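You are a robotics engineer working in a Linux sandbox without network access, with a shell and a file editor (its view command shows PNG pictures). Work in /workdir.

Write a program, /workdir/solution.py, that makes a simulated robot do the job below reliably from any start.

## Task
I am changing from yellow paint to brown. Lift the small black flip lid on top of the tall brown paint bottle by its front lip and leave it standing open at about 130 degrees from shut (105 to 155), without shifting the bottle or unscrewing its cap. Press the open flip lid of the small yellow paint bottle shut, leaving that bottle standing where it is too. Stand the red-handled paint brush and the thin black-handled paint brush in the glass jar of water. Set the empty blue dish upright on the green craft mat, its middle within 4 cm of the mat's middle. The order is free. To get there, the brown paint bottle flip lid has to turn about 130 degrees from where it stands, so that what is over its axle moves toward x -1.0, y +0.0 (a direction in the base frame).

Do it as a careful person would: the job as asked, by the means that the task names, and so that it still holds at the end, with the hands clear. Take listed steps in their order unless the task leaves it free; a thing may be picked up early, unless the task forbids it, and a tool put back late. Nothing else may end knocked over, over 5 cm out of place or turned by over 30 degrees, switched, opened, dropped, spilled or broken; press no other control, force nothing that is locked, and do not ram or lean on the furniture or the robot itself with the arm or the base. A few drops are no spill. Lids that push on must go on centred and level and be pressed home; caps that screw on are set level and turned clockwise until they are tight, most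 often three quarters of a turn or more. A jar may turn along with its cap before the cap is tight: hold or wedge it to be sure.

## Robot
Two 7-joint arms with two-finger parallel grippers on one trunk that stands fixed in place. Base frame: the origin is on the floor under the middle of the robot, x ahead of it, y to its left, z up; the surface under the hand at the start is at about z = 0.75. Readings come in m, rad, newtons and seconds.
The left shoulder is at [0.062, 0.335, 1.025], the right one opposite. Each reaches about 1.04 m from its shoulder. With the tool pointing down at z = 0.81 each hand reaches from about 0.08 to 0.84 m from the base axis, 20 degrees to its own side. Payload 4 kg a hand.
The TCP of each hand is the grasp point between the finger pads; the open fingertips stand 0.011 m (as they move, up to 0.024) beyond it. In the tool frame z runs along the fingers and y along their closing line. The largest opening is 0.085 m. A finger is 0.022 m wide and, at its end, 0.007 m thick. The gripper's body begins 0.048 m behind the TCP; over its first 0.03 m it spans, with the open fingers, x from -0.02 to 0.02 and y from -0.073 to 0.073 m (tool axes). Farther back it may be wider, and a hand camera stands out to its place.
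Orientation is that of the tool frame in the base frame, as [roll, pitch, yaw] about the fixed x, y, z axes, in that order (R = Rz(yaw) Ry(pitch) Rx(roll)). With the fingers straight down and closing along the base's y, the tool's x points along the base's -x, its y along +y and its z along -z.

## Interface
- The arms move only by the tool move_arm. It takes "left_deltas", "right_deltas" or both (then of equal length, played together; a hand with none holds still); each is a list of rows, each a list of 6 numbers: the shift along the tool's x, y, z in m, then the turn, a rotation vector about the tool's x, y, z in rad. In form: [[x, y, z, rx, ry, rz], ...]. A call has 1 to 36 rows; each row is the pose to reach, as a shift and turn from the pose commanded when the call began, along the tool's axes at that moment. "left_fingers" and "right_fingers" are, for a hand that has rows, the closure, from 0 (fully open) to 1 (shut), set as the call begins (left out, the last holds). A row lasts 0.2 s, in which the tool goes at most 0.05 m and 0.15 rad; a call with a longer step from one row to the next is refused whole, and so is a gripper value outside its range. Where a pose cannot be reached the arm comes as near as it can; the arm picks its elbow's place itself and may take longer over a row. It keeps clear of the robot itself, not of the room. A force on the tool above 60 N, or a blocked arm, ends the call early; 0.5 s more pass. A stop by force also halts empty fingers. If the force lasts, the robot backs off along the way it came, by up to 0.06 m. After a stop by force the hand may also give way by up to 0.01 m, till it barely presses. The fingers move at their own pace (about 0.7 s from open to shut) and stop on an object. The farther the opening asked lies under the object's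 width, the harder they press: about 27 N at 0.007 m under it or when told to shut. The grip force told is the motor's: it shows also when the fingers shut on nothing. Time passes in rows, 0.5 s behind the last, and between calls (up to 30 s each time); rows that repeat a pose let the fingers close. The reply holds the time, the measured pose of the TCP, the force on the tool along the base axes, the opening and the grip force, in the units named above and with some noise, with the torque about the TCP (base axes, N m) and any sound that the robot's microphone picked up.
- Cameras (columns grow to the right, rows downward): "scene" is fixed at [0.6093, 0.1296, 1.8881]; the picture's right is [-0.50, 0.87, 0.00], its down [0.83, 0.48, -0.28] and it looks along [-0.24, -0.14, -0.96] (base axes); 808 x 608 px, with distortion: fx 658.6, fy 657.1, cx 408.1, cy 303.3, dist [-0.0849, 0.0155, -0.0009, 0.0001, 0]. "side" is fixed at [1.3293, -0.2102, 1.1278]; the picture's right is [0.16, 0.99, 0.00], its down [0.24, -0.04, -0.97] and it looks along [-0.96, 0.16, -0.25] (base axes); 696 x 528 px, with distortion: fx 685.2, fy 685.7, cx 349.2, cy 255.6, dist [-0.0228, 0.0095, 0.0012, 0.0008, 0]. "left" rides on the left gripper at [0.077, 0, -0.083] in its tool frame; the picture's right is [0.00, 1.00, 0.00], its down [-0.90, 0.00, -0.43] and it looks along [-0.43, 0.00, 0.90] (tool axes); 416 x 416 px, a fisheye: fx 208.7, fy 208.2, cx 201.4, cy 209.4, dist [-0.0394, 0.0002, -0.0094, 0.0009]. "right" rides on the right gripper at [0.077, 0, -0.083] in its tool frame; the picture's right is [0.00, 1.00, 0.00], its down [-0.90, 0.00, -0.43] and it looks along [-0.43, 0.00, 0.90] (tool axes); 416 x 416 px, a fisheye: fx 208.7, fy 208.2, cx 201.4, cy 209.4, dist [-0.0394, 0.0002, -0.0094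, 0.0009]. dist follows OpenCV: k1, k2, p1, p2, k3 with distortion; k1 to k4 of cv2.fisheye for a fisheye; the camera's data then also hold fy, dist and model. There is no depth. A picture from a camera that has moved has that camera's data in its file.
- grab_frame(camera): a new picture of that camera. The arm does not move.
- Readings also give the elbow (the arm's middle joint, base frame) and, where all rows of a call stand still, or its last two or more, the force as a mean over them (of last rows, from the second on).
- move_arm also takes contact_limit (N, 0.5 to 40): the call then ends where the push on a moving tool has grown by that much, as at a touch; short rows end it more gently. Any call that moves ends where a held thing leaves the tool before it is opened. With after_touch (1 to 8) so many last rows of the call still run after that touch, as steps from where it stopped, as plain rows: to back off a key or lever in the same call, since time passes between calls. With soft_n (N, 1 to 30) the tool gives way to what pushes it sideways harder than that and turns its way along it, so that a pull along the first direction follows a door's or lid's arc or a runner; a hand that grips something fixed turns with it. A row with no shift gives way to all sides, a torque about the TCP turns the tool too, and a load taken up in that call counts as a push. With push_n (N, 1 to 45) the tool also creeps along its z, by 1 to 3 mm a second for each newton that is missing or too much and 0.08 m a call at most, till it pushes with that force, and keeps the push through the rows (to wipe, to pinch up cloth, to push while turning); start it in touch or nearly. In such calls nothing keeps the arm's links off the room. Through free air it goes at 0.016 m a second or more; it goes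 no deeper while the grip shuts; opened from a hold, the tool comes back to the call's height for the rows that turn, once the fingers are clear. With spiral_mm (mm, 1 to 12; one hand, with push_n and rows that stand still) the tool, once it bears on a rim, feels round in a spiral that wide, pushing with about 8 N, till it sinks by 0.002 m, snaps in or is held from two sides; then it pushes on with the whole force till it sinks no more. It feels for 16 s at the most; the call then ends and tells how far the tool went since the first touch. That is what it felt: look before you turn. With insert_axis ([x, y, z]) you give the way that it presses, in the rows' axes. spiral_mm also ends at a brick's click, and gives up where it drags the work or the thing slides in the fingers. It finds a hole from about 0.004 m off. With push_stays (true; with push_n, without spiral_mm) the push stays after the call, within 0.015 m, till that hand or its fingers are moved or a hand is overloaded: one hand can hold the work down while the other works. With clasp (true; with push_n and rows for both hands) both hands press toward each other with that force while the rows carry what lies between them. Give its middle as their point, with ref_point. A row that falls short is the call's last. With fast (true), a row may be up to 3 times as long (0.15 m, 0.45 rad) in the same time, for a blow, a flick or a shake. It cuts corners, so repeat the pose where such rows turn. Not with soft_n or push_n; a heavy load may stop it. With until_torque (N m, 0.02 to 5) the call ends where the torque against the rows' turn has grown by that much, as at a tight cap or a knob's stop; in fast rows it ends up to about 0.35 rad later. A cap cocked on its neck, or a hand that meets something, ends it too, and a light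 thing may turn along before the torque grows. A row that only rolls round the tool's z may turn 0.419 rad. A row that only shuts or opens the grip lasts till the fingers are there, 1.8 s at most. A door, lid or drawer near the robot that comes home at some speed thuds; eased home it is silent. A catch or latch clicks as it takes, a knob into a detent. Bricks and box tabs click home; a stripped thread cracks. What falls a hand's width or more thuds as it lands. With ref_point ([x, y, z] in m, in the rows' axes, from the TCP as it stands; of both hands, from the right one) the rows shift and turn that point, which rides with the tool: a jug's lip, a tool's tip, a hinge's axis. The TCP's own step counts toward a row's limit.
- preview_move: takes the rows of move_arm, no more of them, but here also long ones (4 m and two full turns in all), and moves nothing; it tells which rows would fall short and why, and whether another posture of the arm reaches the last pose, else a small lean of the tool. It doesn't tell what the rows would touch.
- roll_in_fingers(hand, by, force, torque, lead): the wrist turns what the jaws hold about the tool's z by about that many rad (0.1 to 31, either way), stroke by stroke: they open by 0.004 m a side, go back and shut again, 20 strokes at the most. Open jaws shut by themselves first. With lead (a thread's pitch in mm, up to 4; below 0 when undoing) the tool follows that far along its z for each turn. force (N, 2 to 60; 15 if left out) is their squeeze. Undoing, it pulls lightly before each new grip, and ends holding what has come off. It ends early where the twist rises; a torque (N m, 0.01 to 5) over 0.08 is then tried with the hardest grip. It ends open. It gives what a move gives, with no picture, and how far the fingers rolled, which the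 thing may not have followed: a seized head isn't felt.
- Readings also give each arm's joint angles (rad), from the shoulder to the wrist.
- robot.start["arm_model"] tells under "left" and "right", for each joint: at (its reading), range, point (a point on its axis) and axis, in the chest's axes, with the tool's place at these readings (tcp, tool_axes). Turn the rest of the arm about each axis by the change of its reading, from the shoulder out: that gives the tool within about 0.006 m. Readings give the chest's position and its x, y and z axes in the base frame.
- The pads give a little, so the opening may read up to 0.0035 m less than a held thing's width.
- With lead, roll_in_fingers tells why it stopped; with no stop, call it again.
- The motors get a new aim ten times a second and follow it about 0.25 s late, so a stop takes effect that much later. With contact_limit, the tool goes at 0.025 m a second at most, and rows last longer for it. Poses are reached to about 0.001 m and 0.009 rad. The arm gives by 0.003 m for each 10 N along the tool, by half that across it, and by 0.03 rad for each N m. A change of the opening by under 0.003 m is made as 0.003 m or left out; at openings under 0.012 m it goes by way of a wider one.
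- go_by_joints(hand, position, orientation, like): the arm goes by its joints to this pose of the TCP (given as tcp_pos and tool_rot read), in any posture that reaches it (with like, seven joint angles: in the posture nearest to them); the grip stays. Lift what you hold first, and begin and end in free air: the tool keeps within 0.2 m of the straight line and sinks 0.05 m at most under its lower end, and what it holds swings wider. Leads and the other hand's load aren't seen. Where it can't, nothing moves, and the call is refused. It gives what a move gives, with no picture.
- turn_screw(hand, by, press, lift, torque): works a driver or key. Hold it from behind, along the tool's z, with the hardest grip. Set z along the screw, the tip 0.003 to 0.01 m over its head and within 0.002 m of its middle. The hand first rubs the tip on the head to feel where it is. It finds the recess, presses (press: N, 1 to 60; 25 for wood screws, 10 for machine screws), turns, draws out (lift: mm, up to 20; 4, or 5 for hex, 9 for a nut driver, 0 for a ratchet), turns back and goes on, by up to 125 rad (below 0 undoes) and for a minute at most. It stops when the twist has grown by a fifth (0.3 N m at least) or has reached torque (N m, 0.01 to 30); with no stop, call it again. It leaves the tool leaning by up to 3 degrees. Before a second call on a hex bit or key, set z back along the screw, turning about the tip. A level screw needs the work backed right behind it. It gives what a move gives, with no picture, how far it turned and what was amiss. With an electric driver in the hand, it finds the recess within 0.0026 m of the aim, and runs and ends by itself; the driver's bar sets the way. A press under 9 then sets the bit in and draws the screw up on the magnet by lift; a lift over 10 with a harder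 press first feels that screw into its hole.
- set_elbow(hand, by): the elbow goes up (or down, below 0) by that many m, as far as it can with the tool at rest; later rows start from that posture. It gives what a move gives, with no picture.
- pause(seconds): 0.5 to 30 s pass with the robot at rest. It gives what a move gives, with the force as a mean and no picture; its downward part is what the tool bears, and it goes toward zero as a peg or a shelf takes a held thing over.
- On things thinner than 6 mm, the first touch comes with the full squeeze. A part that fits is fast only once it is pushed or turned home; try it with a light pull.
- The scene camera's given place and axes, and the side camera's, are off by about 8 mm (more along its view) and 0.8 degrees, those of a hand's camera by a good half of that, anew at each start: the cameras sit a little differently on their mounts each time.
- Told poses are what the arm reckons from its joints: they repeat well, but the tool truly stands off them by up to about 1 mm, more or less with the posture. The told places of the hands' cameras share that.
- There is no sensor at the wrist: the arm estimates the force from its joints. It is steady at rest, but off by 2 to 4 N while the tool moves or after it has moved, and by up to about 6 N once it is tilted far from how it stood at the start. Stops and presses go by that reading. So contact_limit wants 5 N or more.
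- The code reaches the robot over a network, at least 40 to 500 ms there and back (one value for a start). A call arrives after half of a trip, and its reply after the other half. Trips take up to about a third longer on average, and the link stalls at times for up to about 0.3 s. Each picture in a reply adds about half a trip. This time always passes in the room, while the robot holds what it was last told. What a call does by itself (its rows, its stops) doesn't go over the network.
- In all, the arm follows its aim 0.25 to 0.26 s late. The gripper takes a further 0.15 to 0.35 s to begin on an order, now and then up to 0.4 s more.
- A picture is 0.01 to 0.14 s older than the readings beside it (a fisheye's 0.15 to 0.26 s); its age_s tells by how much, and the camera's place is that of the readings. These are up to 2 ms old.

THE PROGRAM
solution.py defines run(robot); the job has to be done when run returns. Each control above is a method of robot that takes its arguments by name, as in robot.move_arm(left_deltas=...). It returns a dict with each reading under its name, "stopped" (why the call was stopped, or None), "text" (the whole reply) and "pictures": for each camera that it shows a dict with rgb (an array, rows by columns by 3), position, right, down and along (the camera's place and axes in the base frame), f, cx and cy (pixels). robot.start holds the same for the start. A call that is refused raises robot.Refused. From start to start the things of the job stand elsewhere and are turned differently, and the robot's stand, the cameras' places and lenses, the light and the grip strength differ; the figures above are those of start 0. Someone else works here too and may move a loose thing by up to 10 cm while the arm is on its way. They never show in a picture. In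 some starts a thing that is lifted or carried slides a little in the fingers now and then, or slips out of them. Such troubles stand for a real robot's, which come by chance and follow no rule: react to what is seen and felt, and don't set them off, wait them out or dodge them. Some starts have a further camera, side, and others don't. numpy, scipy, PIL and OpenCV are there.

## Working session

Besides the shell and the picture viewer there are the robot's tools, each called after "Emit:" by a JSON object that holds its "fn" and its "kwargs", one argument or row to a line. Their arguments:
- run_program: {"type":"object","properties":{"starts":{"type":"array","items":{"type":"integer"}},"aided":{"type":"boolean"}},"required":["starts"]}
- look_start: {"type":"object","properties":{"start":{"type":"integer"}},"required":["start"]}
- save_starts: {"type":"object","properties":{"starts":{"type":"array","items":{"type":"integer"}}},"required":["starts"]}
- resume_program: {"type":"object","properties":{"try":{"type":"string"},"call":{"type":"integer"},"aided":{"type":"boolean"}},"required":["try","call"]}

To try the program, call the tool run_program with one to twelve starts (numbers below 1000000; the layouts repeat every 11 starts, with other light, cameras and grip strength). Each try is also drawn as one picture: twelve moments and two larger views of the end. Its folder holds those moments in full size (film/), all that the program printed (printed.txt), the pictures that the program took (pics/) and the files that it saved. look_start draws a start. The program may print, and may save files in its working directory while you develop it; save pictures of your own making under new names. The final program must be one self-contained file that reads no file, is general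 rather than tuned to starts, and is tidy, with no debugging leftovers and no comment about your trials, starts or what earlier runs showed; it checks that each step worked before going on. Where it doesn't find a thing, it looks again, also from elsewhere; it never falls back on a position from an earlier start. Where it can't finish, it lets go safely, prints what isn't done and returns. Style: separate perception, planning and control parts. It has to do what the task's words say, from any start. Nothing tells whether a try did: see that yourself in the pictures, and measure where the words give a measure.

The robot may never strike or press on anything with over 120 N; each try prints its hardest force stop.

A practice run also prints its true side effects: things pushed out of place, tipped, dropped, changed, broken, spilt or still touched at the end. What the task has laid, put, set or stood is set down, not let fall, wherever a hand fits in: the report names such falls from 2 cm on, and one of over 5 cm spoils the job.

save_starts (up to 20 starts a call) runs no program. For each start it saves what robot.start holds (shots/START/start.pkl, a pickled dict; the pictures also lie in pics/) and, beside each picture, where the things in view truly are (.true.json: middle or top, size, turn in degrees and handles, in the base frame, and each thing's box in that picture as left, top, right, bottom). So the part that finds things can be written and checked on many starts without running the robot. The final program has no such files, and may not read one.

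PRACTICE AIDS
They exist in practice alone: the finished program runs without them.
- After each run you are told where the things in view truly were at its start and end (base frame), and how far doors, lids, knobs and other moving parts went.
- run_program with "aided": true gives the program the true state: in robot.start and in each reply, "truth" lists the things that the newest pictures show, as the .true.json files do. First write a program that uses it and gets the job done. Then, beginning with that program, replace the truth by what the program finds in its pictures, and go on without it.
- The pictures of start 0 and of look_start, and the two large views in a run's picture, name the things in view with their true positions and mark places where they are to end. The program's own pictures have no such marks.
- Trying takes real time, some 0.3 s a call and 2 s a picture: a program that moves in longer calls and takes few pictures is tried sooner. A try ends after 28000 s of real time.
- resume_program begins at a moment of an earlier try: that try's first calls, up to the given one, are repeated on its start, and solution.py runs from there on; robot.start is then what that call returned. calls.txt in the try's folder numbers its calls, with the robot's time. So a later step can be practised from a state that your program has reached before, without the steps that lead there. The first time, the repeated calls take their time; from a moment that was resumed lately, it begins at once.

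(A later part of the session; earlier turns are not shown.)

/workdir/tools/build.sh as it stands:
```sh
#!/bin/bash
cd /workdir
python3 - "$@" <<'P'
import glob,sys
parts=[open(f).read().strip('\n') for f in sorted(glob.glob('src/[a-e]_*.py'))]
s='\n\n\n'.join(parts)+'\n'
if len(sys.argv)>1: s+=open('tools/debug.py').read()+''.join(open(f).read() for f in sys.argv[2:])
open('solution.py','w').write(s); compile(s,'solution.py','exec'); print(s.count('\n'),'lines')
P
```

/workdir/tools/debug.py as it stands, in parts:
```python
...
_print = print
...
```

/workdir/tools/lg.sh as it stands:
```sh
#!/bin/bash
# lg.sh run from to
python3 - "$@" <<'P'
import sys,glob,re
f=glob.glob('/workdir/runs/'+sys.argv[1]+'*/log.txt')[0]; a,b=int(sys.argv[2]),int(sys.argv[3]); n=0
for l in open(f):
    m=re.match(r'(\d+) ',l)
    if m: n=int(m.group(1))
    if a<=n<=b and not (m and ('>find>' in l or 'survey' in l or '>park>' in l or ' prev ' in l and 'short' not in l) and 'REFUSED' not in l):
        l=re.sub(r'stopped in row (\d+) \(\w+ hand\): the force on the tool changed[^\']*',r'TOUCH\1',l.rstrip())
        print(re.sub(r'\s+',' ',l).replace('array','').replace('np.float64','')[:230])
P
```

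Emit:
{"fn": "run_program", "kwargs": {
  "starts": [113,114,115,116,117,118],
  "aided": true
}}

```text
start 113: the program ran to its end; ended at 892 s after 523 calls; force stops 0; side effects: none; picture: runs/019_start113/film.png
truly, at the start (base frame, m): brown paint bottle flip lid middle [0.638, 0.1, 0.9], turned to -0.0 degrees (shut 0.0, open 165.0); flat paint brush middle [0.664, -0.275, 0.754], turned -180.0 degrees; brush water jar middle [0.546, -0.336, 0.797], turned -179.0 degrees; round paint brush middle [0.779, -0.275, 0.754], turned -179.0 degrees; blue mixing dish middle [0.605, -0.245, 0.764], turned 90.0 degrees; green craft mat middle [0.504, 0.3, 0.751], turned 145.0 degrees; yellow paint bottle flip lid middle [0.503, -0.203, 0.855], turned to 100.0 degrees (shut 0.0, open 165.0); loaded glue stick middle [0.337, 0.011, 0.881], slid to 0.0 (shut 0.0, open 0.055); brown paint bottle cap middle [0.637, 0.1, 0.889], turned 90.0 degrees; white paint bottle flip lid middle [0.49, -0.245, 0.846], turned to -0.0 degrees (shut 0.0, open 165.0); white paint bottle cap middle [0.49, -0.245, 0.835], turned 75.0 degrees; hot glue gun middle [0.354, -0.006, 0.827], turned 90.0 degrees; yellow paint bottle cap middle [0.52, -0.2, 0.835], turned 100.0 degrees; glue gun trigger middle [0.351, -0.004, 0.806], turned to -0.0 degrees (shut 0.0, open 20.0); brown paint bottle middle [0.637, 0.1, 0.821], turned 90.0 degrees; long crumpled foil scrap middle [0.408, 0.113, 0.752], turned 90.0 degrees
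truly, at the end (base frame, m): brown paint bottle flip lid middle [0.611, 0.102, 0.903], turned to 140.5 degrees (shut 0.0, open 165.0); flat paint brush middle [0.549, -0.354, 0.837], turned 168.0 degrees; brush water jar middle [0.546, -0.336, 0.797], turned -179.0 degrees; round paint brush middle [0.538, -0.354, 0.836], turned 178.0 degrees; blue mixing dish middle [0.503, 0.3, 0.766], turned 39.0 degrees; green craft mat middle [0.504, 0.3, 0.751], turned 145.0 degrees; yellow paint bottle flip lid middle [0.52, -0.201, 0.846], turned to -0.0 degrees (shut 0.0, open 165.0); heat tool plug middle [0.411, -0.448, 0.789], turned 90.0 degrees; glue gun plug middle [0.411, -0.352, 0.789], turned 90.0 degrees; heat tool switch middle [0.584, -0.54, 0.803], slid to 0.0 (shut 0.0, open 0.006)
truly, parts that move: brown paint bottle flip lid turns from 0 (shut) to 165 (open) degrees: -0 at the start, -0 to 140.5 on the way, 140.5 at the end; yellow paint bottle flip lid turns from 0 (shut) to 165 (open) degrees: 100 at the start, -0 to 100 on the way, -0 at the end; loaded glue stick slides from 0 (shut) to 55 (open) mm: 0 at the start, 0 to 0 on the way, 0 at the end; white paint bottle flip lid turns from 0 (shut) to 165 (open) degrees: -0 at the start, -0 to -0 on the way, -0 at the end; glue gun trigger turns from 0 (shut) to 20 (open) degrees: -0 at the start, -0 to -0 on the way, -0 at the end; glue gun switch slides from 0 (shut) to 5 (open) mm: -0 at the start, -0 to -0 on the way, -0 at the end; decoupage glue bottle flip lid turns from 0 (shut) to 165 (open) degrees: -0 at the start, -0 to -0 on the way, -0 at the end; heat tool switch slides from 0 (shut) to 6 (open) mm: 0 at the start, 0 to 0 on the way, 0 at the end
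[142] Trying to set the dish on the mat: move_arm was refused: -0.0011764705882351123 is not a number from 0 to 1
[255] Trying to open the brown bottle's lid: the hand was stopped: stopped in row 19 (right hand): the force on the tool changed by as m
[523] The job is done.
[523] real 1053 cpu 147

start 114: the program ran to its end; ended at 912 s after 482 calls; force stops 0; side effects: none; picture: runs/019_start114/film.png
truly, at the start (base frame, m): brown paint bottle flip lid middle [0.587, 0.151, 0.9], turned to -0.0 degrees (shut 0.0, open 165.0); flat paint brush middle [0.614, -0.225, 0.754], turned -180.0 degrees; brush water jar middle [0.469, -0.277, 0.797], turned -174.0 degrees; round paint brush middle [0.729, -0.225, 0.754], turned -179.0 degrees; blue mixing dish middle [0.555, -0.195, 0.764], turned 90.0 degrees; green craft mat middle [0.453, 0.351, 0.751], turned 145.0 degrees; yellow paint bottle flip lid middle [0.453, -0.153, 0.855], turned to 100.0 degrees (shut 0.0, open 165.0); white paint bottle flip lid middle [0.441, -0.195, 0.846], turned to -0.0 degrees (shut 0.0, open 165.0); white paint bottle cap middle [0.44, -0.195, 0.835], turned 75.0 degrees; yellow paint bottle cap middle [0.47, -0.15, 0.835], turned 100.0 degrees; glue gun plug middle [0.362, -0.302, 0.789], turned 90.0 degrees; white paint bottle middle [0.44, -0.195, 0.794], turned 75.0 degrees; yellow paint bottle middle [0.47, -0.15, 0.794], turned 100.0 degrees; heat tool plug middle [0.362, -0.398, 0.789], turned 90.0 degrees; loaded glue stick middle [0.287, 0.061, 0.881], slid to 0.0 (shut 0.0, open 0.055); foil sliver middle [0.327, 0.285, 0.751], turned 90.0 degrees
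truly, at the end (base frame, m): brown paint bottle flip lid middle [0.56, 0.154, 0.906], turned to 128.2 degrees (shut 0.0, open 165.0); flat paint brush middle [0.475, -0.294, 0.836], turned -153.0 degrees; brush water jar middle [0.469, -0.277, 0.797], turned -174.0 degrees; round paint brush middle [0.484, -0.288, 0.833], turned 175.0 degrees; blue mixing dish middle [0.455, 0.351, 0.766], turned 90.0 degrees; green craft mat middle [0.453, 0.351, 0.751], turned 145.0 degrees; yellow paint bottle flip lid middle [0.47, -0.15, 0.846], turned to -0.0 degrees (shut 0.0, open 165.0); heat tool plug middle [0.362, -0.398, 0.789], turned 90.0 degrees; heat tool switch middle [0.535, -0.489, 0.803], slid to 0.0 (shut 0.0, open 0.006); glue gun plug middle [0.362, -0.302, 0.789], turned 90.0 degrees; craft heat tool middle [0.539, -0.461, 0.776], turned 82.0 degrees
truly, parts that move: brown paint bottle flip lid turns from 0 (shut) to 165 (open) degrees: -0 at the start, -0 to 128.2 on the way, 128.2 at the end; yellow paint bottle flip lid turns from 0 (shut) to 165 (open) degrees: 100 at the start, -0 to 100 on the way, -0 at the end; white paint bottle flip lid turns from 0 (shut) to 165 (open) degrees: -0 at the start, -0 to -0 on the way, -0 at the end; loaded glue stick slides from 0 (shut) to 55 (open) mm: 0 at the start, 0 to 0 on the way, 0 at the end; glue gun trigger turns from 0 (shut) to 20 (open) degrees: -0 at the start, -0 to -0 on the way, -0 at the end; glue gun switch slides from 0 (shut) to 5 (open) mm: -0 at the start, -0 to -0 on the way, -0 at the end; decoupage glue bottle flip lid turns from 0 (shut) to 165 (open) degrees: -0 at the start, -0 to -0 on the way, -0 at the end; heat tool switch slides from 0 (shut) to 6 (open) mm: 0 at the start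, 0 to 0 on the way, 0 at the end
[215] Trying to open the brown bottle's lid: the hand was stopped: stopped in row 19 (right hand): the force on the tool changed by as m
[482] The job is done.
[482] real 1033 cpu 152

start 115: the program ran to its end; ended at 884 s after 436 calls; force stops 0; side effects: none; picture: runs/019_start115/film.png
truly, at the start (base frame, m): brown paint bottle flip lid middle [0.587, 0.101, 0.9], turned to -0.0 degrees (shut 0.0, open 165.0); flat paint brush middle [0.614, -0.275, 0.754], turned -180.0 degrees; brush water jar middle [0.518, -0.336, 0.797], turned -178.0 degrees; round paint brush middle [0.729, -0.275, 0.754], turned -179.0 degrees; blue mixing dish middle [0.555, -0.245, 0.764], turned 90.0 degrees; green craft mat middle [0.453, 0.301, 0.751], turned 145.0 degrees; yellow paint bottle flip lid middle [0.453, -0.203, 0.855], turned to 100.0 degrees (shut 0.0, open 165.0); white paint bottle flip lid middle [0.441, -0.245, 0.846], turned to -0.0 degrees (shut 0.0, open 165.0); loaded glue stick middle [0.287, 0.011, 0.881], slid to 0.0 (shut 0.0, open 0.055); white paint bottle cap middle [0.44, -0.245, 0.835], turned 75.0 degrees; yellow paint bottle cap middle [0.47, -0.2, 0.835], turned 100.0 degrees; glue gun plug middle [0.362, -0.352, 0.789], turned 90.0 degrees; white paint bottle middle [0.44, -0.245, 0.794], turned 75.0 degrees; hot glue gun middle [0.304, -0.006, 0.827], turned 90.0 degrees; brown paint bottle cap middle [0.587, 0.101, 0.889], turned 90.0 degrees; yellow paint bottle middle [0.47, -0.2, 0.794], turned 100.0 degrees
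truly, at the end (base frame, m): brown paint bottle flip lid middle [0.561, 0.102, 0.906], turned to 127.4 degrees (shut 0.0, open 165.0); flat paint brush middle [0.513, -0.354, 0.836], turned 176.0 degrees; brush water jar middle [0.519, -0.337, 0.797], turned 180.0 degrees; round paint brush middle [0.524, -0.353, 0.833], turned 169.0 degrees; blue mixing dish middle [0.455, 0.302, 0.766], turned 90.0 degrees; green craft mat middle [0.453, 0.301, 0.751], turned 145.0 degrees; yellow paint bottle flip lid middle [0.469, -0.201, 0.846], turned to -0.0 degrees (shut 0.0, open 165.0); heat tool plug middle [0.362, -0.448, 0.789], turned 90.0 degrees; heat tool switch middle [0.535, -0.539, 0.803], slid to 0.0 (shut 0.0, open 0.006); glue gun plug middle [0.362, -0.352, 0.789], turned 90.0 degrees; craft heat tool middle [0.539, -0.511, 0.776], turned 82.0 degrees
truly, parts that move: brown paint bottle flip lid turns from 0 (shut) to 165 (open) degrees: -0 at the start, -0 to 127.4 on the way, 127.4 at the end; yellow paint bottle flip lid turns from 0 (shut) to 165 (open) degrees: 100 at the start, -0 to 100 on the way, -0 at the end; white paint bottle flip lid turns from 0 (shut) to 165 (open) degrees: -0 at the start, -0 to -0 on the way, -0 at the end; loaded glue stick slides from 0 (shut) to 55 (open) mm: 0 at the start, 0 to 0 on the way, 0 at the end; glue gun trigger turns from 0 (shut) to 20 (open) degrees: -0 at the start, -0 to -0 on the way, -0 at the end; heat tool switch slides from 0 (shut) to 6 (open) mm: 0 at the start, 0 to 0 on the way, 0 at the end; glue gun switch slides from 0 (shut) to 5 (open) mm: -0 at the start, -0 to -0 on the way, -0 at the end; decoupage glue bottle flip lid turns from 0 (shut) to 165 (open) degrees: -0 at the start, -0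 to -0 on the way, -0 at the end
[436] The job is done.
[436] real 958 cpu 134

start 116: the program ran to its end; ended at 907 s after 523 calls; force stops 0; side effects: none; picture: runs/019_start116/film.png
truly, at the start (base frame, m): brown paint bottle flip lid middle [0.638, 0.1, 0.9], turned to -0.0 degrees (shut 0.0, open 165.0); flat paint brush middle [0.664, -0.275, 0.754], turned -180.0 degrees; brush water jar middle [0.525, -0.335, 0.797], turned 90.0 degrees; round paint brush middle [0.779, -0.275, 0.754], turned -179.0 degrees; blue mixing dish middle [0.605, -0.245, 0.764], turned 90.0 degrees; green craft mat middle [0.504, 0.3, 0.751], turned 145.0 degrees; yellow paint bottle flip lid middle [0.503, -0.203, 0.855], turned to 100.0 degrees (shut 0.0, open 165.0); loaded glue stick middle [0.337, 0.011, 0.881], slid to 0.0 (shut 0.0, open 0.055); brown paint bottle cap middle [0.637, 0.1, 0.889], turned 90.0 degrees; white paint bottle flip lid middle [0.49, -0.245, 0.846], turned to -0.0 degrees (shut 0.0, open 165.0); white paint bottle cap middle [0.49, -0.245, 0.835], turned 75.0 degrees; hot glue gun middle [0.354, -0.006, 0.827], turned 90.0 degrees; yellow paint bottle cap middle [0.52, -0.2, 0.835], turned 100.0 degrees; glue gun trigger middle [0.351, -0.004, 0.806], turned to -0.0 degrees (shut 0.0, open 20.0); brown paint bottle middle [0.637, 0.1, 0.821], turned 90.0 degrees; torn piece of paper wipe middle [0.477, 0.067, 0.757], its own corners [[0.525, 0.054, 0.76], [0.501, 0.104, 0.754], [0.424, 0.077, 0.76], [0.46, 0.024, 0.759]], 70% lying open
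truly, at the end (base frame, m): brown paint bottle flip lid middle [0.611, 0.099, 0.906], turned to 129.7 degrees (shut 0.0, open 165.0); flat paint brush middle [0.514, -0.352, 0.837], turned 167.0 degrees; brush water jar middle [0.525, -0.336, 0.797], turned 92.0 degrees; round paint brush middle [0.534, -0.353, 0.835], turned 155.0 degrees; blue mixing dish middle [0.503, 0.301, 0.766], turned 90.0 degrees; green craft mat middle [0.504, 0.3, 0.751], turned 145.0 degrees; yellow paint bottle flip lid middle [0.521, -0.2, 0.846], turned to -0.0 degrees (shut 0.0, open 165.0); heat tool plug middle [0.411, -0.448, 0.789], turned 90.0 degrees; glue gun plug middle [0.411, -0.352, 0.789], turned 90.0 degrees; heat tool switch middle [0.584, -0.54, 0.803], slid to 0.0 (shut 0.0, open 0.006)
truly, parts that move: brown paint bottle flip lid turns from 0 (shut) to 165 (open) degrees: -0 at the start, -0 to 129.7 on the way, 129.7 at the end; yellow paint bottle flip lid turns from 0 (shut) to 165 (open) degrees: 100 at the start, -0 to 100 on the way, -0 at the end; loaded glue stick slides from 0 (shut) to 55 (open) mm: 0 at the start, 0 to 0 on the way, 0 at the end; white paint bottle flip lid turns from 0 (shut) to 165 (open) degrees: -0 at the start, -0 to -0 on the way, -0 at the end; glue gun trigger turns from 0 (shut) to 20 (open) degrees: -0 at the start, -0 to -0 on the way, -0 at the end; decoupage glue bottle flip lid turns from 0 (shut) to 165 (open) degrees: -0 at the start, -0 to -0 on the way, -0 at the end; heat tool switch slides from 0 (shut) to 6 (open) mm: 0 at the start, 0 to 0 on the way, 0 at the end
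[216] Trying to open the brown bottle's lid: the hand was stopped: stopped in row 14 (right hand): the force on the tool changed by as m
[262] Trying to open the brown bottle's lid: the hand was stopped: stopped in row 18 (right hand): the force on the tool changed by as m
[523] The job is done.
[523] real 1056 cpu 142

start 117: the program ran to its end; ended at 1405 s after 802 calls; force stops 0; side effects: none; picture: runs/019_start117/film.png
truly, at the start (base frame, m): brown paint bottle flip lid middle [0.537, 0.151, 0.9], turned to -0.0 degrees (shut 0.0, open 165.0); flat paint brush middle [0.564, -0.225, 0.754], turned -180.0 degrees; brush water jar middle [0.425, -0.285, 0.797], turned 90.0 degrees; round paint brush middle [0.679, -0.225, 0.754], turned -179.0 degrees; blue mixing dish middle [0.505, -0.195, 0.764], turned 90.0 degrees; green craft mat middle [0.403, 0.351, 0.751], turned 145.0 degrees; yellow paint bottle flip lid middle [0.403, -0.153, 0.855], turned to 100.0 degrees (shut 0.0, open 165.0); brown paint bottle cap middle [0.537, 0.151, 0.889], turned 90.0 degrees; white paint bottle flip lid middle [0.391, -0.195, 0.846], turned to -0.0 degrees (shut 0.0, open 165.0); white paint bottle cap middle [0.39, -0.195, 0.835], turned 75.0 degrees; yellow paint bottle cap middle [0.42, -0.15, 0.835], turned 100.0 degrees; brown paint bottle middle [0.537, 0.151, 0.821], turned 90.0 degrees; decoupage glue bottle flip lid middle [0.596, 0.16, 0.842], turned to -0.0 degrees (shut 0.0, open 165.0); loaded glue stick middle [0.237, 0.061, 0.881], slid to 0.0 (shut 0.0, open 0.055); decoupage glue bottle cap middle [0.595, 0.16, 0.832], turned 98.0 degrees; white paper strip middle [0.432, 0.202, 0.75], its own corners [[0.448, 0.188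, 0.75], [0.452, 0.192, 0.75], [0.412, 0.211, 0.75], [0.412, 0.211, 0.75]], 100% lying open
truly, at the end (base frame, m): brown paint bottle flip lid middle [0.523, 0.144, 0.91], turned to 58.3 degrees (shut 0.0, open 165.0); flat paint brush middle [0.418, -0.301, 0.836], turned 170.0 degrees; brush water jar middle [0.425, -0.285, 0.797], turned 90.0 degrees; round paint brush middle [0.429, -0.303, 0.834], turned 169.0 degrees; blue mixing dish middle [0.403, 0.351, 0.766], turned 90.0 degrees; green craft mat middle [0.403, 0.351, 0.751], turned 145.0 degrees; yellow paint bottle flip lid middle [0.421, -0.15, 0.846], turned to -0.0 degrees (shut 0.0, open 165.0); brown paint bottle cap middle [0.532, 0.144, 0.889], turned 87.0 degrees; decoupage glue bottle flip lid middle [0.596, 0.16, 0.842], turned to -0.0 degrees (shut 0.0, open 165.0); decoupage glue bottle cap middle [0.595, 0.16, 0.832], turned 98.0 degrees; brown paint bottle middle [0.532, 0.144, 0.821], turned 87.0 degrees; decoupage glue bottle middle [0.595, 0.16, 0.793], turned 98.0 degrees; white paper strip middle [0.432, 0.202, 0.75], its own corners [[0.448, 0.188, 0.75], [0.452, 0.192, 0.75], [0.412, 0.211, 0.75], [0.412, 0.211, 0.75]], 100% lying open; yellow hexagon tag middle [0.495, 0.344, 0.758], turned 163.0 degrees; white paper offcut middle [0.434, 0.133, 0.75], its own corners [[0.445, 0.122, 0.75], [0.443, 0.148, 0.75], [0.43, 0.152, 0.75], [0.417, 0.11, 0.75]], 100% lying open; five-cornered paper chip middle [0.399, 0.157, 0.75], turned 90.0 degrees
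truly, parts that move: brown paint bottle flip lid turns from 0 (shut) to 165 (open) degrees: -0 at the start, -0 to 58.4 on the way, 58.3 at the end; yellow paint bottle flip lid turns from 0 (shut) to 165 (open) degrees: 100 at the start, -0 to 100 on the way, -0 at the end; white paint bottle flip lid turns from 0 (shut) to 165 (open) degrees: -0 at the start, -0 to -0 on the way, -0 at the end; decoupage glue bottle flip lid turns from 0 (shut) to 165 (open) degrees: -0 at the start, -0 to -0 on the way, -0 at the end; loaded glue stick slides from 0 (shut) to 55 (open) mm: 0 at the start, 0 to 0 on the way, 0 at the end; glue gun trigger turns from 0 (shut) to 20 (open) degrees: -0 at the start, -0 to -0 on the way, -0 at the end; heat tool switch slides from 0 (shut) to 6 (open) mm: 0 at the start, 0 to 0 on the way, 0 at the end; fairy light switch slides from 0 (shut) to 6 (open) mm: 0 at the start, 0 to 0 on the way, 0 at the end
[212] Trying to open the brown bottle's lid: the finger missed the lip
[260] Trying to open the brown bottle's lid: the hand was stopped: stopped in row 17 (right hand): the force on the tool changed by as m
[307] Trying to open the brown bottle's lid: the hand was stopped: stopped in row 16 (right hand): the force on the tool changed by as m
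[352] Trying to open the brown bottle's lid: the hand was stopped: stopped in row 16 (right hand): the force on the tool changed by as m
[398] Trying to open the brown bottle's lid: the hand was stopped: stopped in row 18 (right hand): the force on the tool changed by as m
[444] Trying to open the brown bottle's lid: the hand was stopped: stopped in row 21 (right hand): the force on the tool changed by as m
[501] Trying to stand the red brush in the jar: what the hand held has slipped out
[646] Trying to stand the black brush in the jar: the brush met something on its way into the jar
[786] Trying to open the brown bottle's lid: the hand was stopped: stopped in row 23 (right hand): the force on the tool changed by as m
[802]  **options)
  File "solution.py", line 1772, in call
    if _STATE['n'] > _CAP: raise KeyError('too many calls')

start 118: the program ran to its end; ended at 1113 s after 615 calls; force stops 0; side effects: none; picture: runs/019_start118/film.png
truly, at the start (base frame, m): brown paint bottle flip lid middle [0.587, 0.051, 0.9], turned to -0.0 degrees (shut 0.0, open 165.0); flat paint brush middle [0.614, -0.325, 0.754], turned -180.0 degrees; brush water jar middle [0.475, -0.385, 0.797], turned 90.0 degrees; round paint brush middle [0.729, -0.325, 0.754], turned -179.0 degrees; blue mixing dish middle [0.555, -0.295, 0.764], turned 90.0 degrees; green craft mat middle [0.453, 0.251, 0.751], turned 145.0 degrees; yellow paint bottle flip lid middle [0.453, -0.253, 0.855], turned to 100.0 degrees (shut 0.0, open 165.0); white paint bottle flip lid middle [0.441, -0.295, 0.846], turned to -0.0 degrees (shut 0.0, open 165.0); white paint bottle cap middle [0.44, -0.295, 0.835], turned 75.0 degrees; yellow paint bottle cap middle [0.47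, -0.25, 0.835], turned 100.0 degrees; brown paint bottle cap middle [0.587, 0.051, 0.889], turned 90.0 degrees; white paint bottle middle [0.44, -0.295, 0.794], turned 75.0 degrees; yellow paint bottle middle [0.47, -0.25, 0.794], turned 100.0 degrees; glue gun plug middle [0.362, -0.402, 0.789], turned 90.0 degrees; loaded glue stick middle [0.287, -0.039, 0.881], slid to 0.0 (shut 0.0, open 0.055); brown paint bottle middle [0.587, 0.051, 0.821], turned 90.0 degrees
truly, at the end (base frame, m): brown paint bottle flip lid middle [0.561, 0.057, 0.905], turned to 133.2 degrees (shut 0.0, open 165.0); flat paint brush middle [0.47, -0.402, 0.837], turned 152.0 degrees; brush water jar middle [0.475, -0.385, 0.797], turned 90.0 degrees; round paint brush middle [0.462, -0.398, 0.833], turned 127.0 degrees; blue mixing dish middle [0.453, 0.248, 0.766], turned 90.0 degrees; green craft mat middle [0.453, 0.251, 0.751], turned 145.0 degrees; yellow paint bottle flip lid middle [0.469, -0.251, 0.846], turned to -0.0 degrees (shut 0.0, open 165.0); heat tool plug middle [0.362, -0.498, 0.789], turned 90.0 degrees; glue gun plug middle [0.362, -0.402, 0.789], turned 90.0 degrees; heat tool switch middle [0.535, -0.589, 0.803], slid to 0.0 (shut 0.0, open 0.006); craft heat tool middle [0.539, -0.561, 0.776], turned 82.0 degrees; white paint bottle flip lid middle [0.441, -0.295, 0.846], turned to -0.0 degrees (shut 0.0, open 165.0); white paint bottle cap middle [0.44, -0.295, 0.835], turned 75.0 degrees
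truly, parts that move: brown paint bottle flip lid turns from 0 (shut) to 165 (open) degrees: -0 at the start, -0 to 133.2 on the way, 133.2 at the end; yellow paint bottle flip lid turns from 0 (shut) to 165 (open) degrees: 100 at the start, -0 to 100 on the way, -0 at the end; white paint bottle flip lid turns from 0 (shut) to 165 (open) degrees: -0 at the start, -0 to -0 on the way, -0 at the end; loaded glue stick slides from 0 (shut) to 55 (open) mm: 0 at the start, 0 to 0 on the way, 0 at the end; decoupage glue bottle flip lid turns from 0 (shut) to 165 (open) degrees: -0 at the start, -0 to -0 on the way, -0 at the end; heat tool switch slides from 0 (shut) to 6 (open) mm: 0 at the start, 0 to 0 on the way, 0 at the end; glue gun trigger turns from 0 (shut) to 20 (open) degrees: -0 at the start, -0 to -0 on the way, -0 at the end
[216] Trying to open the brown bottle's lid: the hand was stopped: stopped in row 15 (left hand): the force on the tool changed by as mu
[264] Trying to open the brown bottle's lid: the hand was stopped: stopped in row 13 (left hand): the force on the tool changed by as mu
[311] Trying to open the brown bottle's lid: the hand was stopped: stopped in row 16 (left hand): the force on the tool changed by as mu
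[499] Trying to stand the black brush in the jar: what the hand held has slipped out
[615] The job is done.
[615] real 1211 cpu 137
```

```bash
cd /workdir; for a in "117 198 216" "117 246 264" "117 295 310"; do set -- $a; echo "== $1"; tools/lg.sh 019_start$1 $2 $3 | grep -v "woode~bee" | sed 's/open_brown>//; s/brown~//g' | cut -c1-200; done
```

```text
== 117
200 t354 l move steadied>move [0.5363 0.1549 0.8616] F[-0.4 -0.8 -0.4] w0.0701
 TRUE lid [0.538, 0.151, 0.9] -0.0; tle [0.537, 0.151, 0.822] 0
201 t356 l move steadied>take>grip [0.5354 0.1553 0.8618] F[-0.7 -0.4 -0.1] w0.0515
 TRUE lid [0.537, 0.15, 0.9] -0.0; cap [0.537, 0.15, 0.889] 0; tle [0.537, 0.15, 0.822] 0
202 t359 r move move [0.5695 0.1484 0.9344] F[ 4.5 -0.5 2.9] w0.0848
 TRUE lid [0.535, 0.149, 0.9] -0.0; cap [0.534, 0.149, 0.889] 0; tle [0.534, 0.149, 0.822] 0
203 t362 r move feel [0.5655 0.1482 0.9346] F[1.9 0.2 3. ] w0.0848 ["TOUCH10's line, as far along as "]
 TRUE lid [0.535, 0.149, 0.899] -0.0; tle [0.534, 0.149, 0.821] 0
204 t363 l move bear>lean [0.5326 0.1534 0.8616] F[-3. 3.6 21.8] w0.0515
205 t364 r move pry>lean [0.5648 0.1483 0.9381] F[ 1.9 -1.4 2.5] w0.0848
 TRUE lid [0.535, 0.148, 0.899] -0.0; cap [0.534, 0.148, 0.889] 0
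206 t365 r move pry>lean [0.5654 0.1485 0.941 ] F[1.2 0.5 1.7] w0.0848
207 t366 r move pry>lean [0.5653 0.1481 0.9436] F[ 2.5 -1. 2.4] w0.0848
 TRUE tle [0.534, 0.148, 0.821] 0
208 t366 r move pry>lean [0.5649 0.1482 0.947 ] F[ 0.5 -0.6 2.6] w0.0848
 TRUE cap [0.535, 0.148, 0.889] 0; tle [0.535, 0.148, 0.821] 0
209 t368 r move lean [0.5908 0.1481 0.9469] F[-0.5 -0.4 2.9] w0.0848
210 t370 r move steadied>withdraw>move [0.5923 0.0991 0.9454] F[ 0.3 -1.1 3.3] w0.0848
211 t372 r move steadied>withdraw>rise>move [0.5922 0.0981 1.0672] F[1.6 0.6 1.8] w0.0848
 TRUE lid [0.535, 0.148, 0.903] -0.0; cap [0.534, 0.148, 0.893] 1; tle [0.534, 0.149, 0.825] 1
212 t373 l move steadied>bear>lean [0.5321 0.1531 0.8655] F[ 0.1 -0.4 -3.7] w0.0515
!!! Trying to open the brown bottle's lid: the finger missed the lip
 TRUE lid [0.537, 0.15, 0.9] -0.0; cap [0.537, 0.15, 0.889] 0; tle [0.537, 0.15, 0.822] 0
213 t375 l move withdraw>withdraw>put_back>feel [0.5348 0.155 0.8617] F[-2.7 0. 3.6] w0.0515
 TRUE lid [0.537, 0.151, 0.9] -0.0; cap [0.536, 0.151, 0.889] 0; tle [0.536, 0.151, 0.821] 0
214 t377 l move withdraw>withdraw>put_back>release>grip [0.5349 0.1551 0.8617] F[-1.1 -0.5 -1.4] w0.0701
215 t378 l move withdraw>withdraw>move [0.518 0.2013 0.869 ] F[ 0.4 -0.9 -1.2] w0.0701
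216 t380 l move withdraw>withdraw>rise>move [0.5177 0.2011 1.029 ] F[ 0.9 -2.3 -0.9] w0.0701
== 117
246 t439 r move move [0.5675 0.1482 0.9349] F[ 2.9 -0.8 2.8] w0.0848
 TRUE lid [0.536, 0.15, 0.9] -0.0; cap [0.535, 0.15, 0.889] 0; tle [0.536, 0.151, 0.822] 0
247 t441 r move feel [0.5601 0.1472 0.9359] F[7.9 0. 4.9] w0.0848
 TRUE tle [0.536, 0.15, 0.822] 0
248 t443 l move bear>lean [0.5337 0.1555 0.8612] F[-6.9 3.1 22. ] w0.0515
249 t443 r move pry>lean [0.5604 0.1466 0.9371] F[8.5 0.4 2.3] w0.0848
 TRUE cap [0.535, 0.15, 0.889] 1
250 t444 r move pry>lean [0.5603 0.1464 0.9374] F[ 7.9 1.1 -0.3] w0.0851
 TRUE lid [0.535, 0.149, 0.9] -0.0; cap [0.535, 0.149, 0.889] 1; tle [0.536, 0.15, 0.822] 1
251 t445 r move pry>lean [0.56 0.1461 0.9379] F[ 7.6 0.4 -3.8] w0.0851
 TRUE tle [0.535, 0.15, 0.822] 1
252 t446 r move pry>lean [0.5598 0.1458 0.9382] F[ 7.6 2.6 -7.5] w0.0851
 TRUE lid [0.535, 0.15, 0.901] 5.5; cap [0.535, 0.15, 0.889] 0; tle [0.536, 0.15, 0.822] 0
253 t446 r move pry>lean [0.5603 0.1467 0.9464] F[ 8.4 -0.8 -1.6] w0.0851
 TRUE lid [0.534, 0.15, 0.905] 21.3; cap [0.536, 0.15, 0.889] 0; tle [0.536, 0.15, 0.821] 0
254 t447 r move pry>lean [0.5592 0.147 0.9525] F[ 3.3 -2.1 3.2] w0.0848
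 TRUE lid [0.532, 0.15, 0.908] 36.9
255 t450 r move move [0.5633 0.1485 0.9527] F[1.5 0.1 2. ] w0.0848
 TRUE lid [0.53, 0.149, 0.908] 36.9; cap [0.534, 0.149, 0.89] 1; tle [0.535, 0.15, 0.822] 1
256 t454 r move move [0.5556 0.1465 0.95 ] F[ 3.1 -1.6 3.7] w0.0848 ["TOUCH17's line, as far along as "]
 TRUE cap [0.535, 0.149, 0.89] 1; tle [0.535, 0.149, 0.822] 1
257 t456 r move lean [0.5787 0.1483 0.9486] F[ 0.4 -0.4 2.1] w0.0848
258 t457 r move steadied>withdraw>move [0.5792 0.099 0.9488] F[0.2 0.3 2.4] w0.0848
259 t458 r move steadied>withdraw>rise>move [0.5798 0.0988 1.0666] F[0.8 1.5 1.1] w0.0848
260 t459 l move steadied>bear>lean [0.533 0.154 0.8612] F[ 0.5 0. -0.9] w0.0515
!!! Trying to open the brown bottle's lid: the hand was stopped: TOUCH17's line, as far along as the tool got
 TRUE lid [0.532, 0.15, 0.908] 36.8; cap [0.536, 0.15, 0.889] 0; tle [0.536, 0.15, 0.822] 0
261 t460 l move withdraw>withdraw>put_back>feel [0.5345 0.1549 0.8611] F[ 0.4 -0.5 1.6] w0.0515 ["TOUCH3's line, as far along as th"]
 TRUE tle [0.536, 0.15, 0.821] 0
262 t462 l move withdraw>withdraw>put_back>release>grip [0.5334 0.1541 0.8599] F[ 0. -1.5 -0.5] w0.0701
263 t463 l move withdraw>withdraw>move [0.5156 0.2005 0.8706] F[ 0.1 -1.7 -1.8] w0.0701
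264 t464 l move withdraw>withdraw>rise>move [0.5153 0.1998 1.0294] F[ 0.3 0.4 -1.9] w0.0701
== 117
295 t529 r move feel [0.5595 0.1465 0.9364] F[8.9 1.1 3.1] w0.0848
 TRUE lid [0.53, 0.149, 0.908] 36.8; tle [0.535, 0.149, 0.821] 0
296 t530 l move bear>lean [0.5326 0.1537 0.8631] F[-7.8 3.1 22.8] w0.0515
297 t531 r move pry>lean [0.5595 0.1465 0.9367] F[ 9.8 1.7 -0.5] w0.0851
 TRUE tle [0.535, 0.149, 0.822] 0
298 t532 r move pry>lean [0.5594 0.1463 0.9376] F[ 9.4 1.8 -3.5] w0.0851
 TRUE lid [0.53, 0.148, 0.908] 36.8; cap [0.534, 0.148, 0.889] 1; tle [0.534, 0.149, 0.822] 0
299 t532 r move pry>lean [0.5592 0.146 0.9379] F[ 9. 2.5 -6.7] w0.0851
 TRUE lid [0.529, 0.148, 0.908] 36.8; tle [0.534, 0.149, 0.822] 1
300 t533 r move pry>lean [0.5588 0.1457 0.9382] F[ 9.6 3.5 -10.4] w0.0851
 TRUE lid [0.531, 0.149, 0.908] 36.8; cap [0.535, 0.149, 0.889] 0; tle [0.535, 0.149, 0.821] 0
301 t534 r move pry>lean [0.5563 0.1464 0.9508] F[ 3.7 -0.3 0.7] w0.0848
302 t536 r move move [0.5637 0.1487 0.9534] F[1. 0. 2.1] w0.0848
 TRUE lid [0.529, 0.149, 0.908] 36.8; cap [0.534, 0.149, 0.889] 1; tle [0.534, 0.149, 0.822] 1
303 t540 r move move [0.5548 0.1454 0.9525] F[ 4.1 -0.8 3.9] w0.0848 ["TOUCH16's line, as far along as "]
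 TRUE lid [0.529, 0.148, 0.908] 36.8; cap [0.534, 0.148, 0.889] 1; tle [0.535, 0.149, 0.822] 1
304 t542 r move lean [0.578 0.1481 0.9506] F[ 0.2 -0.7 3.3] w0.0848
305 t543 r move steadied>withdraw>move [0.5799 0.0986 0.9512] F[1.9 0. 2.4] w0.0848
306 t544 r move steadied>withdraw>rise>move [0.5806 0.0984 1.0663] F[-0.2 0. 2.7] w0.0848
307 t545 l move steadied>bear>lean [0.5324 0.1527 0.8629] F[-0.2 -0.3 -1.4] w0.0512
!!! Trying to open the brown bottle's lid: the hand was stopped: TOUCH16's line, as far along as the tool got
 TRUE lid [0.531, 0.149, 0.908] 36.7; cap [0.535, 0.149, 0.889] 0; tle [0.535, 0.149, 0.821] 0
308 t547 l move withdraw>withdraw>put_back>release>grip [0.5323 0.1527 0.8629] F[-0.4 -0.5 -1.6] w0.0707
309 t548 l move withdraw>withdraw>move [0.5143 0.1988 0.872 ] F[ 0.1 -1.9 -2. ] w0.0707
310 t549 l move withdraw>withdraw>rise>move [0.5136 0.1987 1.0308] F[ 1. -2.2 -1.8] w0.0707
```

```bash
cd /workdir; for a in "114 200 218" "118 203 219"; do set -- $a; echo "== $1"; tools/lg.sh 019_start$1 $2 $3 | grep -v "woode~bee" | sed 's/open_brown>//; s/brown~//g' | cut -c1-200; done; grep -h "lid_swing brown" runs/019_start11[3-8]/log.txt | cut -c1-100 | head -40
```

```text
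== 114
200 t405 l move steadied>move [0.585 0.1554 0.8624] F[-3.1 0.4 0.4] w0.0703
 TRUE lid [0.588, 0.151, 0.9] -0.0; tle [0.587, 0.151, 0.822] 0
201 t407 l move steadied>take>grip [0.5848 0.1557 0.8626] F[-3.3 0.3 0.7] w0.0515
202 t411 r move move [0.6174 0.1482 0.9362] F[-3.1 1.4 1.6] w0.0851
 TRUE lid [0.586, 0.15, 0.9] -0.0; cap [0.586, 0.15, 0.889] 0; tle [0.586, 0.15, 0.822] 0
203 t413 r move feel [0.6103 0.1471 0.9368] F[0.3 2.7 0.4] w0.0851
 TRUE lid [0.587, 0.15, 0.9] -0.0
204 t414 l move bear>lean [0.5842 0.1545 0.8612] F[-7. 0.6 18.1] w0.0515
205 t415 r move pry>lean [0.6104 0.1466 0.9373] F[ 1. 2.1 -2.8] w0.0851
 TRUE lid [0.586, 0.149, 0.9] -0.0; cap [0.586, 0.149, 0.889] 0
206 t416 r move pry>lean [0.6106 0.1465 0.9391] F[ 0.7 1. -3.2] w0.0851
 TRUE lid [0.587, 0.15, 0.9] 1.1; cap [0.586, 0.15, 0.889] 0
207 t417 r move pry>lean [0.6106 0.1466 0.9425] F[-0.6 0.8 -4.9] w0.0851
 TRUE lid [0.586, 0.149, 0.901] 3.7; cap [0.586, 0.149, 0.889] 0
208 t418 r move pry>lean [0.6106 0.1463 0.9441] F[-1.2 -0.1 -6.2] w0.0851
 TRUE lid [0.585, 0.15, 0.905] 23.7; cap [0.587, 0.15, 0.889] 0; tle [0.587, 0.15, 0.821] 0
209 t419 r move pry>lean [0.6087 0.1478 0.9519] F[-3.8 -0.3 1.2] w0.0851
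 TRUE lid [0.583, 0.15, 0.907] 35.3
210 t421 r move move [0.6151 0.1479 0.9543] F[-3.9 0.4 1. ] w0.0851
 TRUE lid [0.58, 0.149, 0.908] 35.2; cap [0.584, 0.149, 0.89] 1; tle [0.585, 0.149, 0.822] 1
211 t426 r move move [0.6023 0.1461 0.9529] F[-2.9 1.2 0.6] w0.0848 ["TOUCH19's line, as far along as "]
 TRUE lid [0.579, 0.148, 0.908] 35.2; cap [0.584, 0.148, 0.89] 1
212 t428 r move lean [0.627 0.1482 0.9515] F[-4.4 0.8 1.5] w0.0851
 TRUE lid [0.579, 0.149, 0.908] 35.2; cap [0.584, 0.149, 0.89] 1
213 t429 r move steadied>withdraw>move [0.6284 0.0983 0.9511] F[-4.4 0.7 1.4] w0.0851
 TRUE lid [0.579, 0.148, 0.908] 35.2; cap [0.584, 0.148, 0.89] 1
214 t430 r move steadied>withdraw>rise>move [0.6289 0.0982 1.0675] F[-5.5 0.3 -0.1] w0.0851
215 t431 l move steadied>bear>lean [0.5824 0.1532 0.8604] F[-3.9 1.5 1.4] w0.0515
!!! Trying to open the brown bottle's lid: the hand was stopped: TOUCH19's line, as far along as the tool got
 TRUE lid [0.583, 0.15, 0.907] 35.2; cap [0.587, 0.15, 0.889] 0; tle [0.587, 0.151, 0.822] 0
216 t432 l move withdraw>withdraw>put_back>feel [0.5851 0.155 0.8602] F[-5.2 1.1 3.3] w0.0515
 TRUE lid [0.583, 0.151, 0.907] 35.2; cap [0.587, 0.151, 0.889] 0; tle [0.587, 0.151, 0.821] 0
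217 t434 l move withdraw>withdraw>put_back>release>grip [0.5849 0.1558 0.8595] F[-3.4 0.9 2.1] w0.07
218 t435 l move withdraw>withdraw>move [0.5664 0.2014 0.8695] F[-2.7 0.6 2.7] w0.07
== 118
203 t380 l move move [0.6177 0.0552 0.9365] F[-0.6 -2.7 -3.8] w0.0853
 TRUE lid [0.587, 0.051, 0.9] -0.0; cap [0.586, 0.051, 0.889] 0; tle [0.587, 0.051, 0.822] 0
204 t383 l move feel [0.6101 0.055 0.9357] F[ 3.7 -3.1 -2.7] w0.0853
 TRUE lid [0.587, 0.052, 0.9] -0.0; cap [0.587, 0.052, 0.889] 0; tle [0.587, 0.051, 0.821] 0
205 t384 r move bear>lean [0.5853 0.0473 0.8624] F[-9.5 -4.8 18.5] w0.0515
 TRUE tle [0.587, 0.052, 0.822] 0
206 t385 l move pry>lean [0.6102 0.0558 0.9362] F[ 4.3 -4. -6.3] w0.0853
207 t386 l move pry>lean [0.6103 0.0562 0.937 ] F[ 4.7 -5.2 -9.8] w0.0853
 TRUE lid [0.587, 0.053, 0.9] -0.0; cap [0.587, 0.053, 0.889] 1; tle [0.587, 0.053, 0.822] 0
208 t387 l move pry>lean [0.6103 0.0567 0.9373] F[ 5.3 -4.6 -14.8] w0.0855
 TRUE cap [0.587, 0.053, 0.89] 1; tle [0.588, 0.053, 0.822] 1
209 t388 l move pry>lean [0.61 0.0573 0.9375] F[ 6.2 -5.1 -16.7] w0.0855
 TRUE lid [0.586, 0.053, 0.905] 20.5; cap [0.588, 0.053, 0.889] 1; tle [0.589, 0.054, 0.822] 1
210 t388 l move pry>lean [0.6094 0.055 0.9514] F[ 2.4 -3.1 -2.3] w0.0853
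 TRUE lid [0.585, 0.054, 0.907] 34.3; cap [0.589, 0.054, 0.889] 0; tle [0.589, 0.054, 0.822] 0
211 t391 l move move [0.615 0.0549 0.953 ] F[ 0.1 -1.3 -3.1] w0.0853
 TRUE lid [0.581, 0.054, 0.908] 34.3; cap [0.585, 0.054, 0.89] 2; tle [0.587, 0.054, 0.822] 2
212 t395 l move move [0.6049 0.056 0.9499] F[ 0.4 -2.2 -3.6] w0.0853 ["TOUCH15's line, as far along as t"]
 TRUE cap [0.586, 0.054, 0.89] 2
213 t397 l move lean [0.629 0.0545 0.9491] F[-1. -4. -1.7] w0.0853
214 t398 l move steadied>withdraw>move [0.6291 0.1047 0.9498] F[-0.3 -4. -2.6] w0.0853
215 t399 l move steadied>withdraw>rise>move [0.6295 0.1044 1.067 ] F[-2.6 -2.7 -3.4] w0.0853
 TRUE cap [0.585, 0.054, 0.89] 2
216 t400 r move steadied>bear>lean [0.5848 0.05 0.8628] F[-1.3 -1.4 0.2] w0.0515
!!! Trying to open the brown bottle's lid: the hand was stopped: TOUCH15's line, as far along as the tool got
 TRUE lid [0.583, 0.053, 0.907] 34.2; cap [0.587, 0.053, 0.89] 1; tle [0.587, 0.053, 0.822] 1
217 t402 r move withdraw>withdraw>put_back>feel [0.5855 0.0486 0.8626] F[-1.8 -0.7 0.9] w0.0515 ["TOUCH3's line, as far along as t"]
 TRUE lid [0.584, 0.053, 0.907] 34.2; cap [0.588, 0.053, 0.889] 0; tle [0.588, 0.053, 0.821] 0
218 t404 r move withdraw>withdraw>put_back>release>grip [0.5845 0.0498 0.8614] F[-2. -0.3 0.9] w0.0699
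219 t405 r move withdraw>withdraw>move [0.5674 0.003 0.8727] F[-1.7 1. 0.4] w0.0699
   # lid_swing brown bottle 0 front 362 [0.6371 0.1005 0.7485] (1s)
   # lid_swing brown bottle 21 front 8 [0.6372 0.1005 0.7508] (2s)
   # lid_swing brown bottle 137 front -1 [0.6378 0.1017 0.7486] (1s)
   # lid_swing brown bottle 137 front -1 [0.6377 0.1018 0.7483] (1s)
   # lid_swing brown bottle 0 front 362 [0.5865 0.1511 0.751 ] (1s)
   # lid_swing brown bottle 29 front 4 [0.5867 0.1519 0.7517] (2s)
   # lid_swing brown bottle 126 front -3 [0.5845 0.1527 0.7509] (1s)
   # lid_swing brown bottle 126 front -3 [0.5844 0.1526 0.751 ] (1s)
   # lid_swing brown bottle 0 front 0 [0.5873 0.1008 0.751 ] (1s)
   # lid_swing brown bottle 125 front -1 [0.5859 0.1017 0.7506] (1s)
   # lid_swing brown bottle 125 front -1 [0.5857 0.1014 0.7502] (1s)
   # lid_swing brown bottle 0 front 361 [0.6368 0.101  0.7501] (1s)
   # lid_swing brown bottle 31 front 2 [0.6371 0.0998 0.7509] (1s)
   # lid_swing brown bottle 45 front -0 [0.6368 0.0988 0.7498] (1s)
   # lid_swing brown bottle 126 front -1 [0.6365 0.0989 0.7496] (1s)
   # lid_swing brown bottle 126 front -1 [0.6363 0.0992 0.7496] (1s)
   # lid_swing brown bottle 1 front 1 [0.5377 0.1511 0.7492] (2s)
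   # lid_swing brown bottle 0 front 1 [0.5369 0.1513 0.7494] (1s)
   # lid_swing brown bottle 29 front 2 [0.5361 0.1506 0.7507] (2s)
   # lid_swing brown bottle 22 front 3 [0.5349 0.1496 0.7517] (1s)
   # lid_swing brown bottle 28 front 3 [0.5349 0.148  0.7512] (2s)
   # lid_swing brown bottle 30 front 1 [0.5339 0.1469 0.751 ] (2s)
   # lid_swing brown bottle 60 front -0 [0.5338 0.1456 0.7499] (2s)
   # lid_swing brown bottle 59 front -2 [0.5336 0.1456 0.7496] (1s)
   # lid_swing brown bottle 0 front -0 [0.5868 0.051  0.7507] (1s)
   # lid_swing brown bottle 32 front 3 [0.5877 0.0532 0.7506] (1s)
   # lid_swing brown bottle 31 front 4 [0.5879 0.0556 0.7511] (2s)
   # lid_swing brown bottle 34 front 9 [0.589  0.0582 0.7508] (2s)
   # lid_swing brown bottle 130 front 3 [0.5869 0.0584 0.7503] (2s)
   # lid_swing brown bottle 131 front 3 [0.587  0.0584 0.7506] (1s)
```

```bash
cd /workdir; cat tools/exp.sh; sed -n 250,258p runs/019_start117/calls.txt | cut -c1-160; ls runs/019_start117/pics | head -5; cat > /tmp/x1.py <<'E'

def run(robot):
    for cam in ('left', 'right', 'side', 'scene'):
        try:
            p = robot.grab_frame(camera=cam)['pictures'][cam]
            cv2.imwrite(f'shot_{cam}.png', np.asarray(p['rgb'], np.uint8)[..., ::-1])
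        except Exception as e: _print(cam, e)
    for t in robot.start.get('truth', []):
        if 'brown' in t['name']: _print(t)
E
tools/build.sh debug /tmp/x1.py
```

```text
#!/bin/bash
cd /workdir; tools/build.sh >/dev/null; cat $1 >> solution.py; echo "$2" >> solution.py
250 444.1 s move_arm
251 444.9 s move_arm
252 445.6 s move_arm
253 446.4 s move_arm
254 447.2 s move_arm
255 449.8 s move_arm
256 453.8 s move_arm
257 455.7 s move_arm
258 456.7 s move_arm
000_left.json
000_left.png
000_right.json
000_right.png
000_scene.json
1827 lines
```

Emit:
{"fn": "resume_program", "kwargs": {
  "try": "019_start117",
  "call": 256,
  "aided": true
}}

```text
start 117: the program ran to its end; ended at 454 s after 4 calls; force stops 0; side effects: brown paint is still touched; brown paint/cap is still touched; picture: runs/020_start117/film.png
truly, at the start (base frame, m): brown paint bottle flip lid middle [0.537, 0.151, 0.9], turned to -0.0 degrees (shut 0.0, open 165.0); flat paint brush middle [0.564, -0.225, 0.754], turned -180.0 degrees; brush water jar middle [0.425, -0.285, 0.797], turned 90.0 degrees; round paint brush middle [0.679, -0.225, 0.754], turned -179.0 degrees; blue mixing dish middle [0.505, -0.195, 0.764], turned 90.0 degrees; green craft mat middle [0.403, 0.351, 0.751], turned 145.0 degrees; yellow paint bottle flip lid middle [0.403, -0.153, 0.855], turned to 100.0 degrees (shut 0.0, open 165.0); brown paint bottle cap middle [0.537, 0.151, 0.889], turned 90.0 degrees; white paint bottle flip lid middle [0.391, -0.195, 0.846], turned to -0.0 degrees (shut 0.0, open 165.0); white paint bottle cap middle [0.39, -0.195, 0.835], turned 75.0 degrees; yellow paint bottle cap middle [0.42, -0.15, 0.835], turned 100.0 degrees; brown paint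 bottle middle [0.537, 0.151, 0.821], turned 90.0 degrees; decoupage glue bottle flip lid middle [0.596, 0.16, 0.842], turned to -0.0 degrees (shut 0.0, open 165.0); loaded glue stick middle [0.237, 0.061, 0.881], slid to 0.0 (shut 0.0, open 0.055); decoupage glue bottle cap middle [0.595, 0.16, 0.832], turned 98.0 degrees; white paper strip middle [0.432, 0.202, 0.75], its own corners [[0.448, 0.188, 0.75], [0.452, 0.192, 0.75], [0.412, 0.211, 0.75], [0.412, 0.211, 0.75]], 100% lying open
truly, at the end (base frame, m): brown paint bottle flip lid middle [0.53, 0.149, 0.908], turned to 36.9 degrees (shut 0.0, open 165.0); flat paint brush middle [0.564, -0.225, 0.754], turned -180.0 degrees; brush water jar middle [0.425, -0.285, 0.797], turned 90.0 degrees; round paint brush middle [0.679, -0.225, 0.754], turned -179.0 degrees; blue mixing dish middle [0.403, 0.351, 0.766], turned 90.0 degrees; green craft mat middle [0.403, 0.351, 0.751], turned 145.0 degrees; yellow paint bottle flip lid middle [0.421, -0.15, 0.846], turned to -0.0 degrees (shut 0.0, open 165.0); brown paint bottle cap middle [0.534, 0.149, 0.89], turned 89.0 degrees; brown paint bottle middle [0.535, 0.15, 0.822], turned 89.0 degrees; decoupage glue bottle flip lid middle [0.596, 0.16, 0.842], turned to -0.0 degrees (shut 0.0, open 165.0); decoupage glue bottle cap middle [0.595, 0.16, 0.832], turned 98.0 degrees; decoupage glue bottle middle [0.595, 0.16, 0.793], turned 98.0 degrees; grey paper strip middle [0.492, 0.065, 0.75], its own corners [[0.51, 0.056, 0.75], [0.514, 0.061, 0.75], [0.475, 0.074, 0.75], [0.471, 0.069, 0.75]], 100% lying open; white paper offcut middle [0.434, 0.133, 0.75], its own corners [[0.445, 0.122, 0.75], [0.443, 0.148, 0.75], [0.43, 0.152, 0.75], [0.417, 0.11, 0.75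]], 100% lying open; pink mixing cup middle [0.509, 0.042, 0.758], turned 90.0 degrees; white paper strip middle [0.432, 0.202, 0.75], its own corners [[0.448, 0.188, 0.75], [0.452, 0.192, 0.75], [0.412, 0.211, 0.75], [0.412, 0.211, 0.75]], 100% lying open
truly, parts that move: brown paint bottle flip lid turns from 0 (shut) to 165 (open) degrees: -0 at the start, -0 to 36.9 on the way, 36.9 at the end; yellow paint bottle flip lid turns from 0 (shut) to 165 (open) degrees: 100 at the start, -0 to 100 on the way, -0 at the end; white paint bottle flip lid turns from 0 (shut) to 165 (open) degrees: -0 at the start, -0 to -0 on the way, -0 at the end; decoupage glue bottle flip lid turns from 0 (shut) to 165 (open) degrees: -0 at the start, -0 to -0 on the way, -0 at the end; loaded glue stick slides from 0 (shut) to 55 (open) mm: 0 at the start, 0 to 0 on the way, 0 at the end; glue gun trigger turns from 0 (shut) to 20 (open) degrees: -0 at the start, -0 to -0 on the way, -0 at the end; fairy light switch slides from 0 (shut) to 6 (open) mm: 0 at the start, 0 to 0 on the way, 0 at the end
{'name': 'brown paint bottle flip lid', 'centre': [0.53, 0.149, 0.908], 'handles': [[0.54, 0.149, 0.917]], 'moves': 'turns', 'axis': [-0.02, -1.0, -0.01], 'pivot': [0.52, 0.15, 0.897], 'now': 36.9, 'shut_open': [0.0, 165.0]}
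{'name': 'brown paint bottle cap', 'centre': [0.534, 0.149, 0.89], 'size': [0.027, 0.026, 0.014], 'yaw': 89.0, 'tilt': 1, 'foot_top_z': [0.882, 0.897]}
{'name': 'brown paint bottle', 'centre': [0.535, 0.15, 0.822], 'size': [0.052, 0.052, 0.143], 'yaw': 89.0, 'tilt': 1, 'foot_top_z': [0.75, 0.894]}
```

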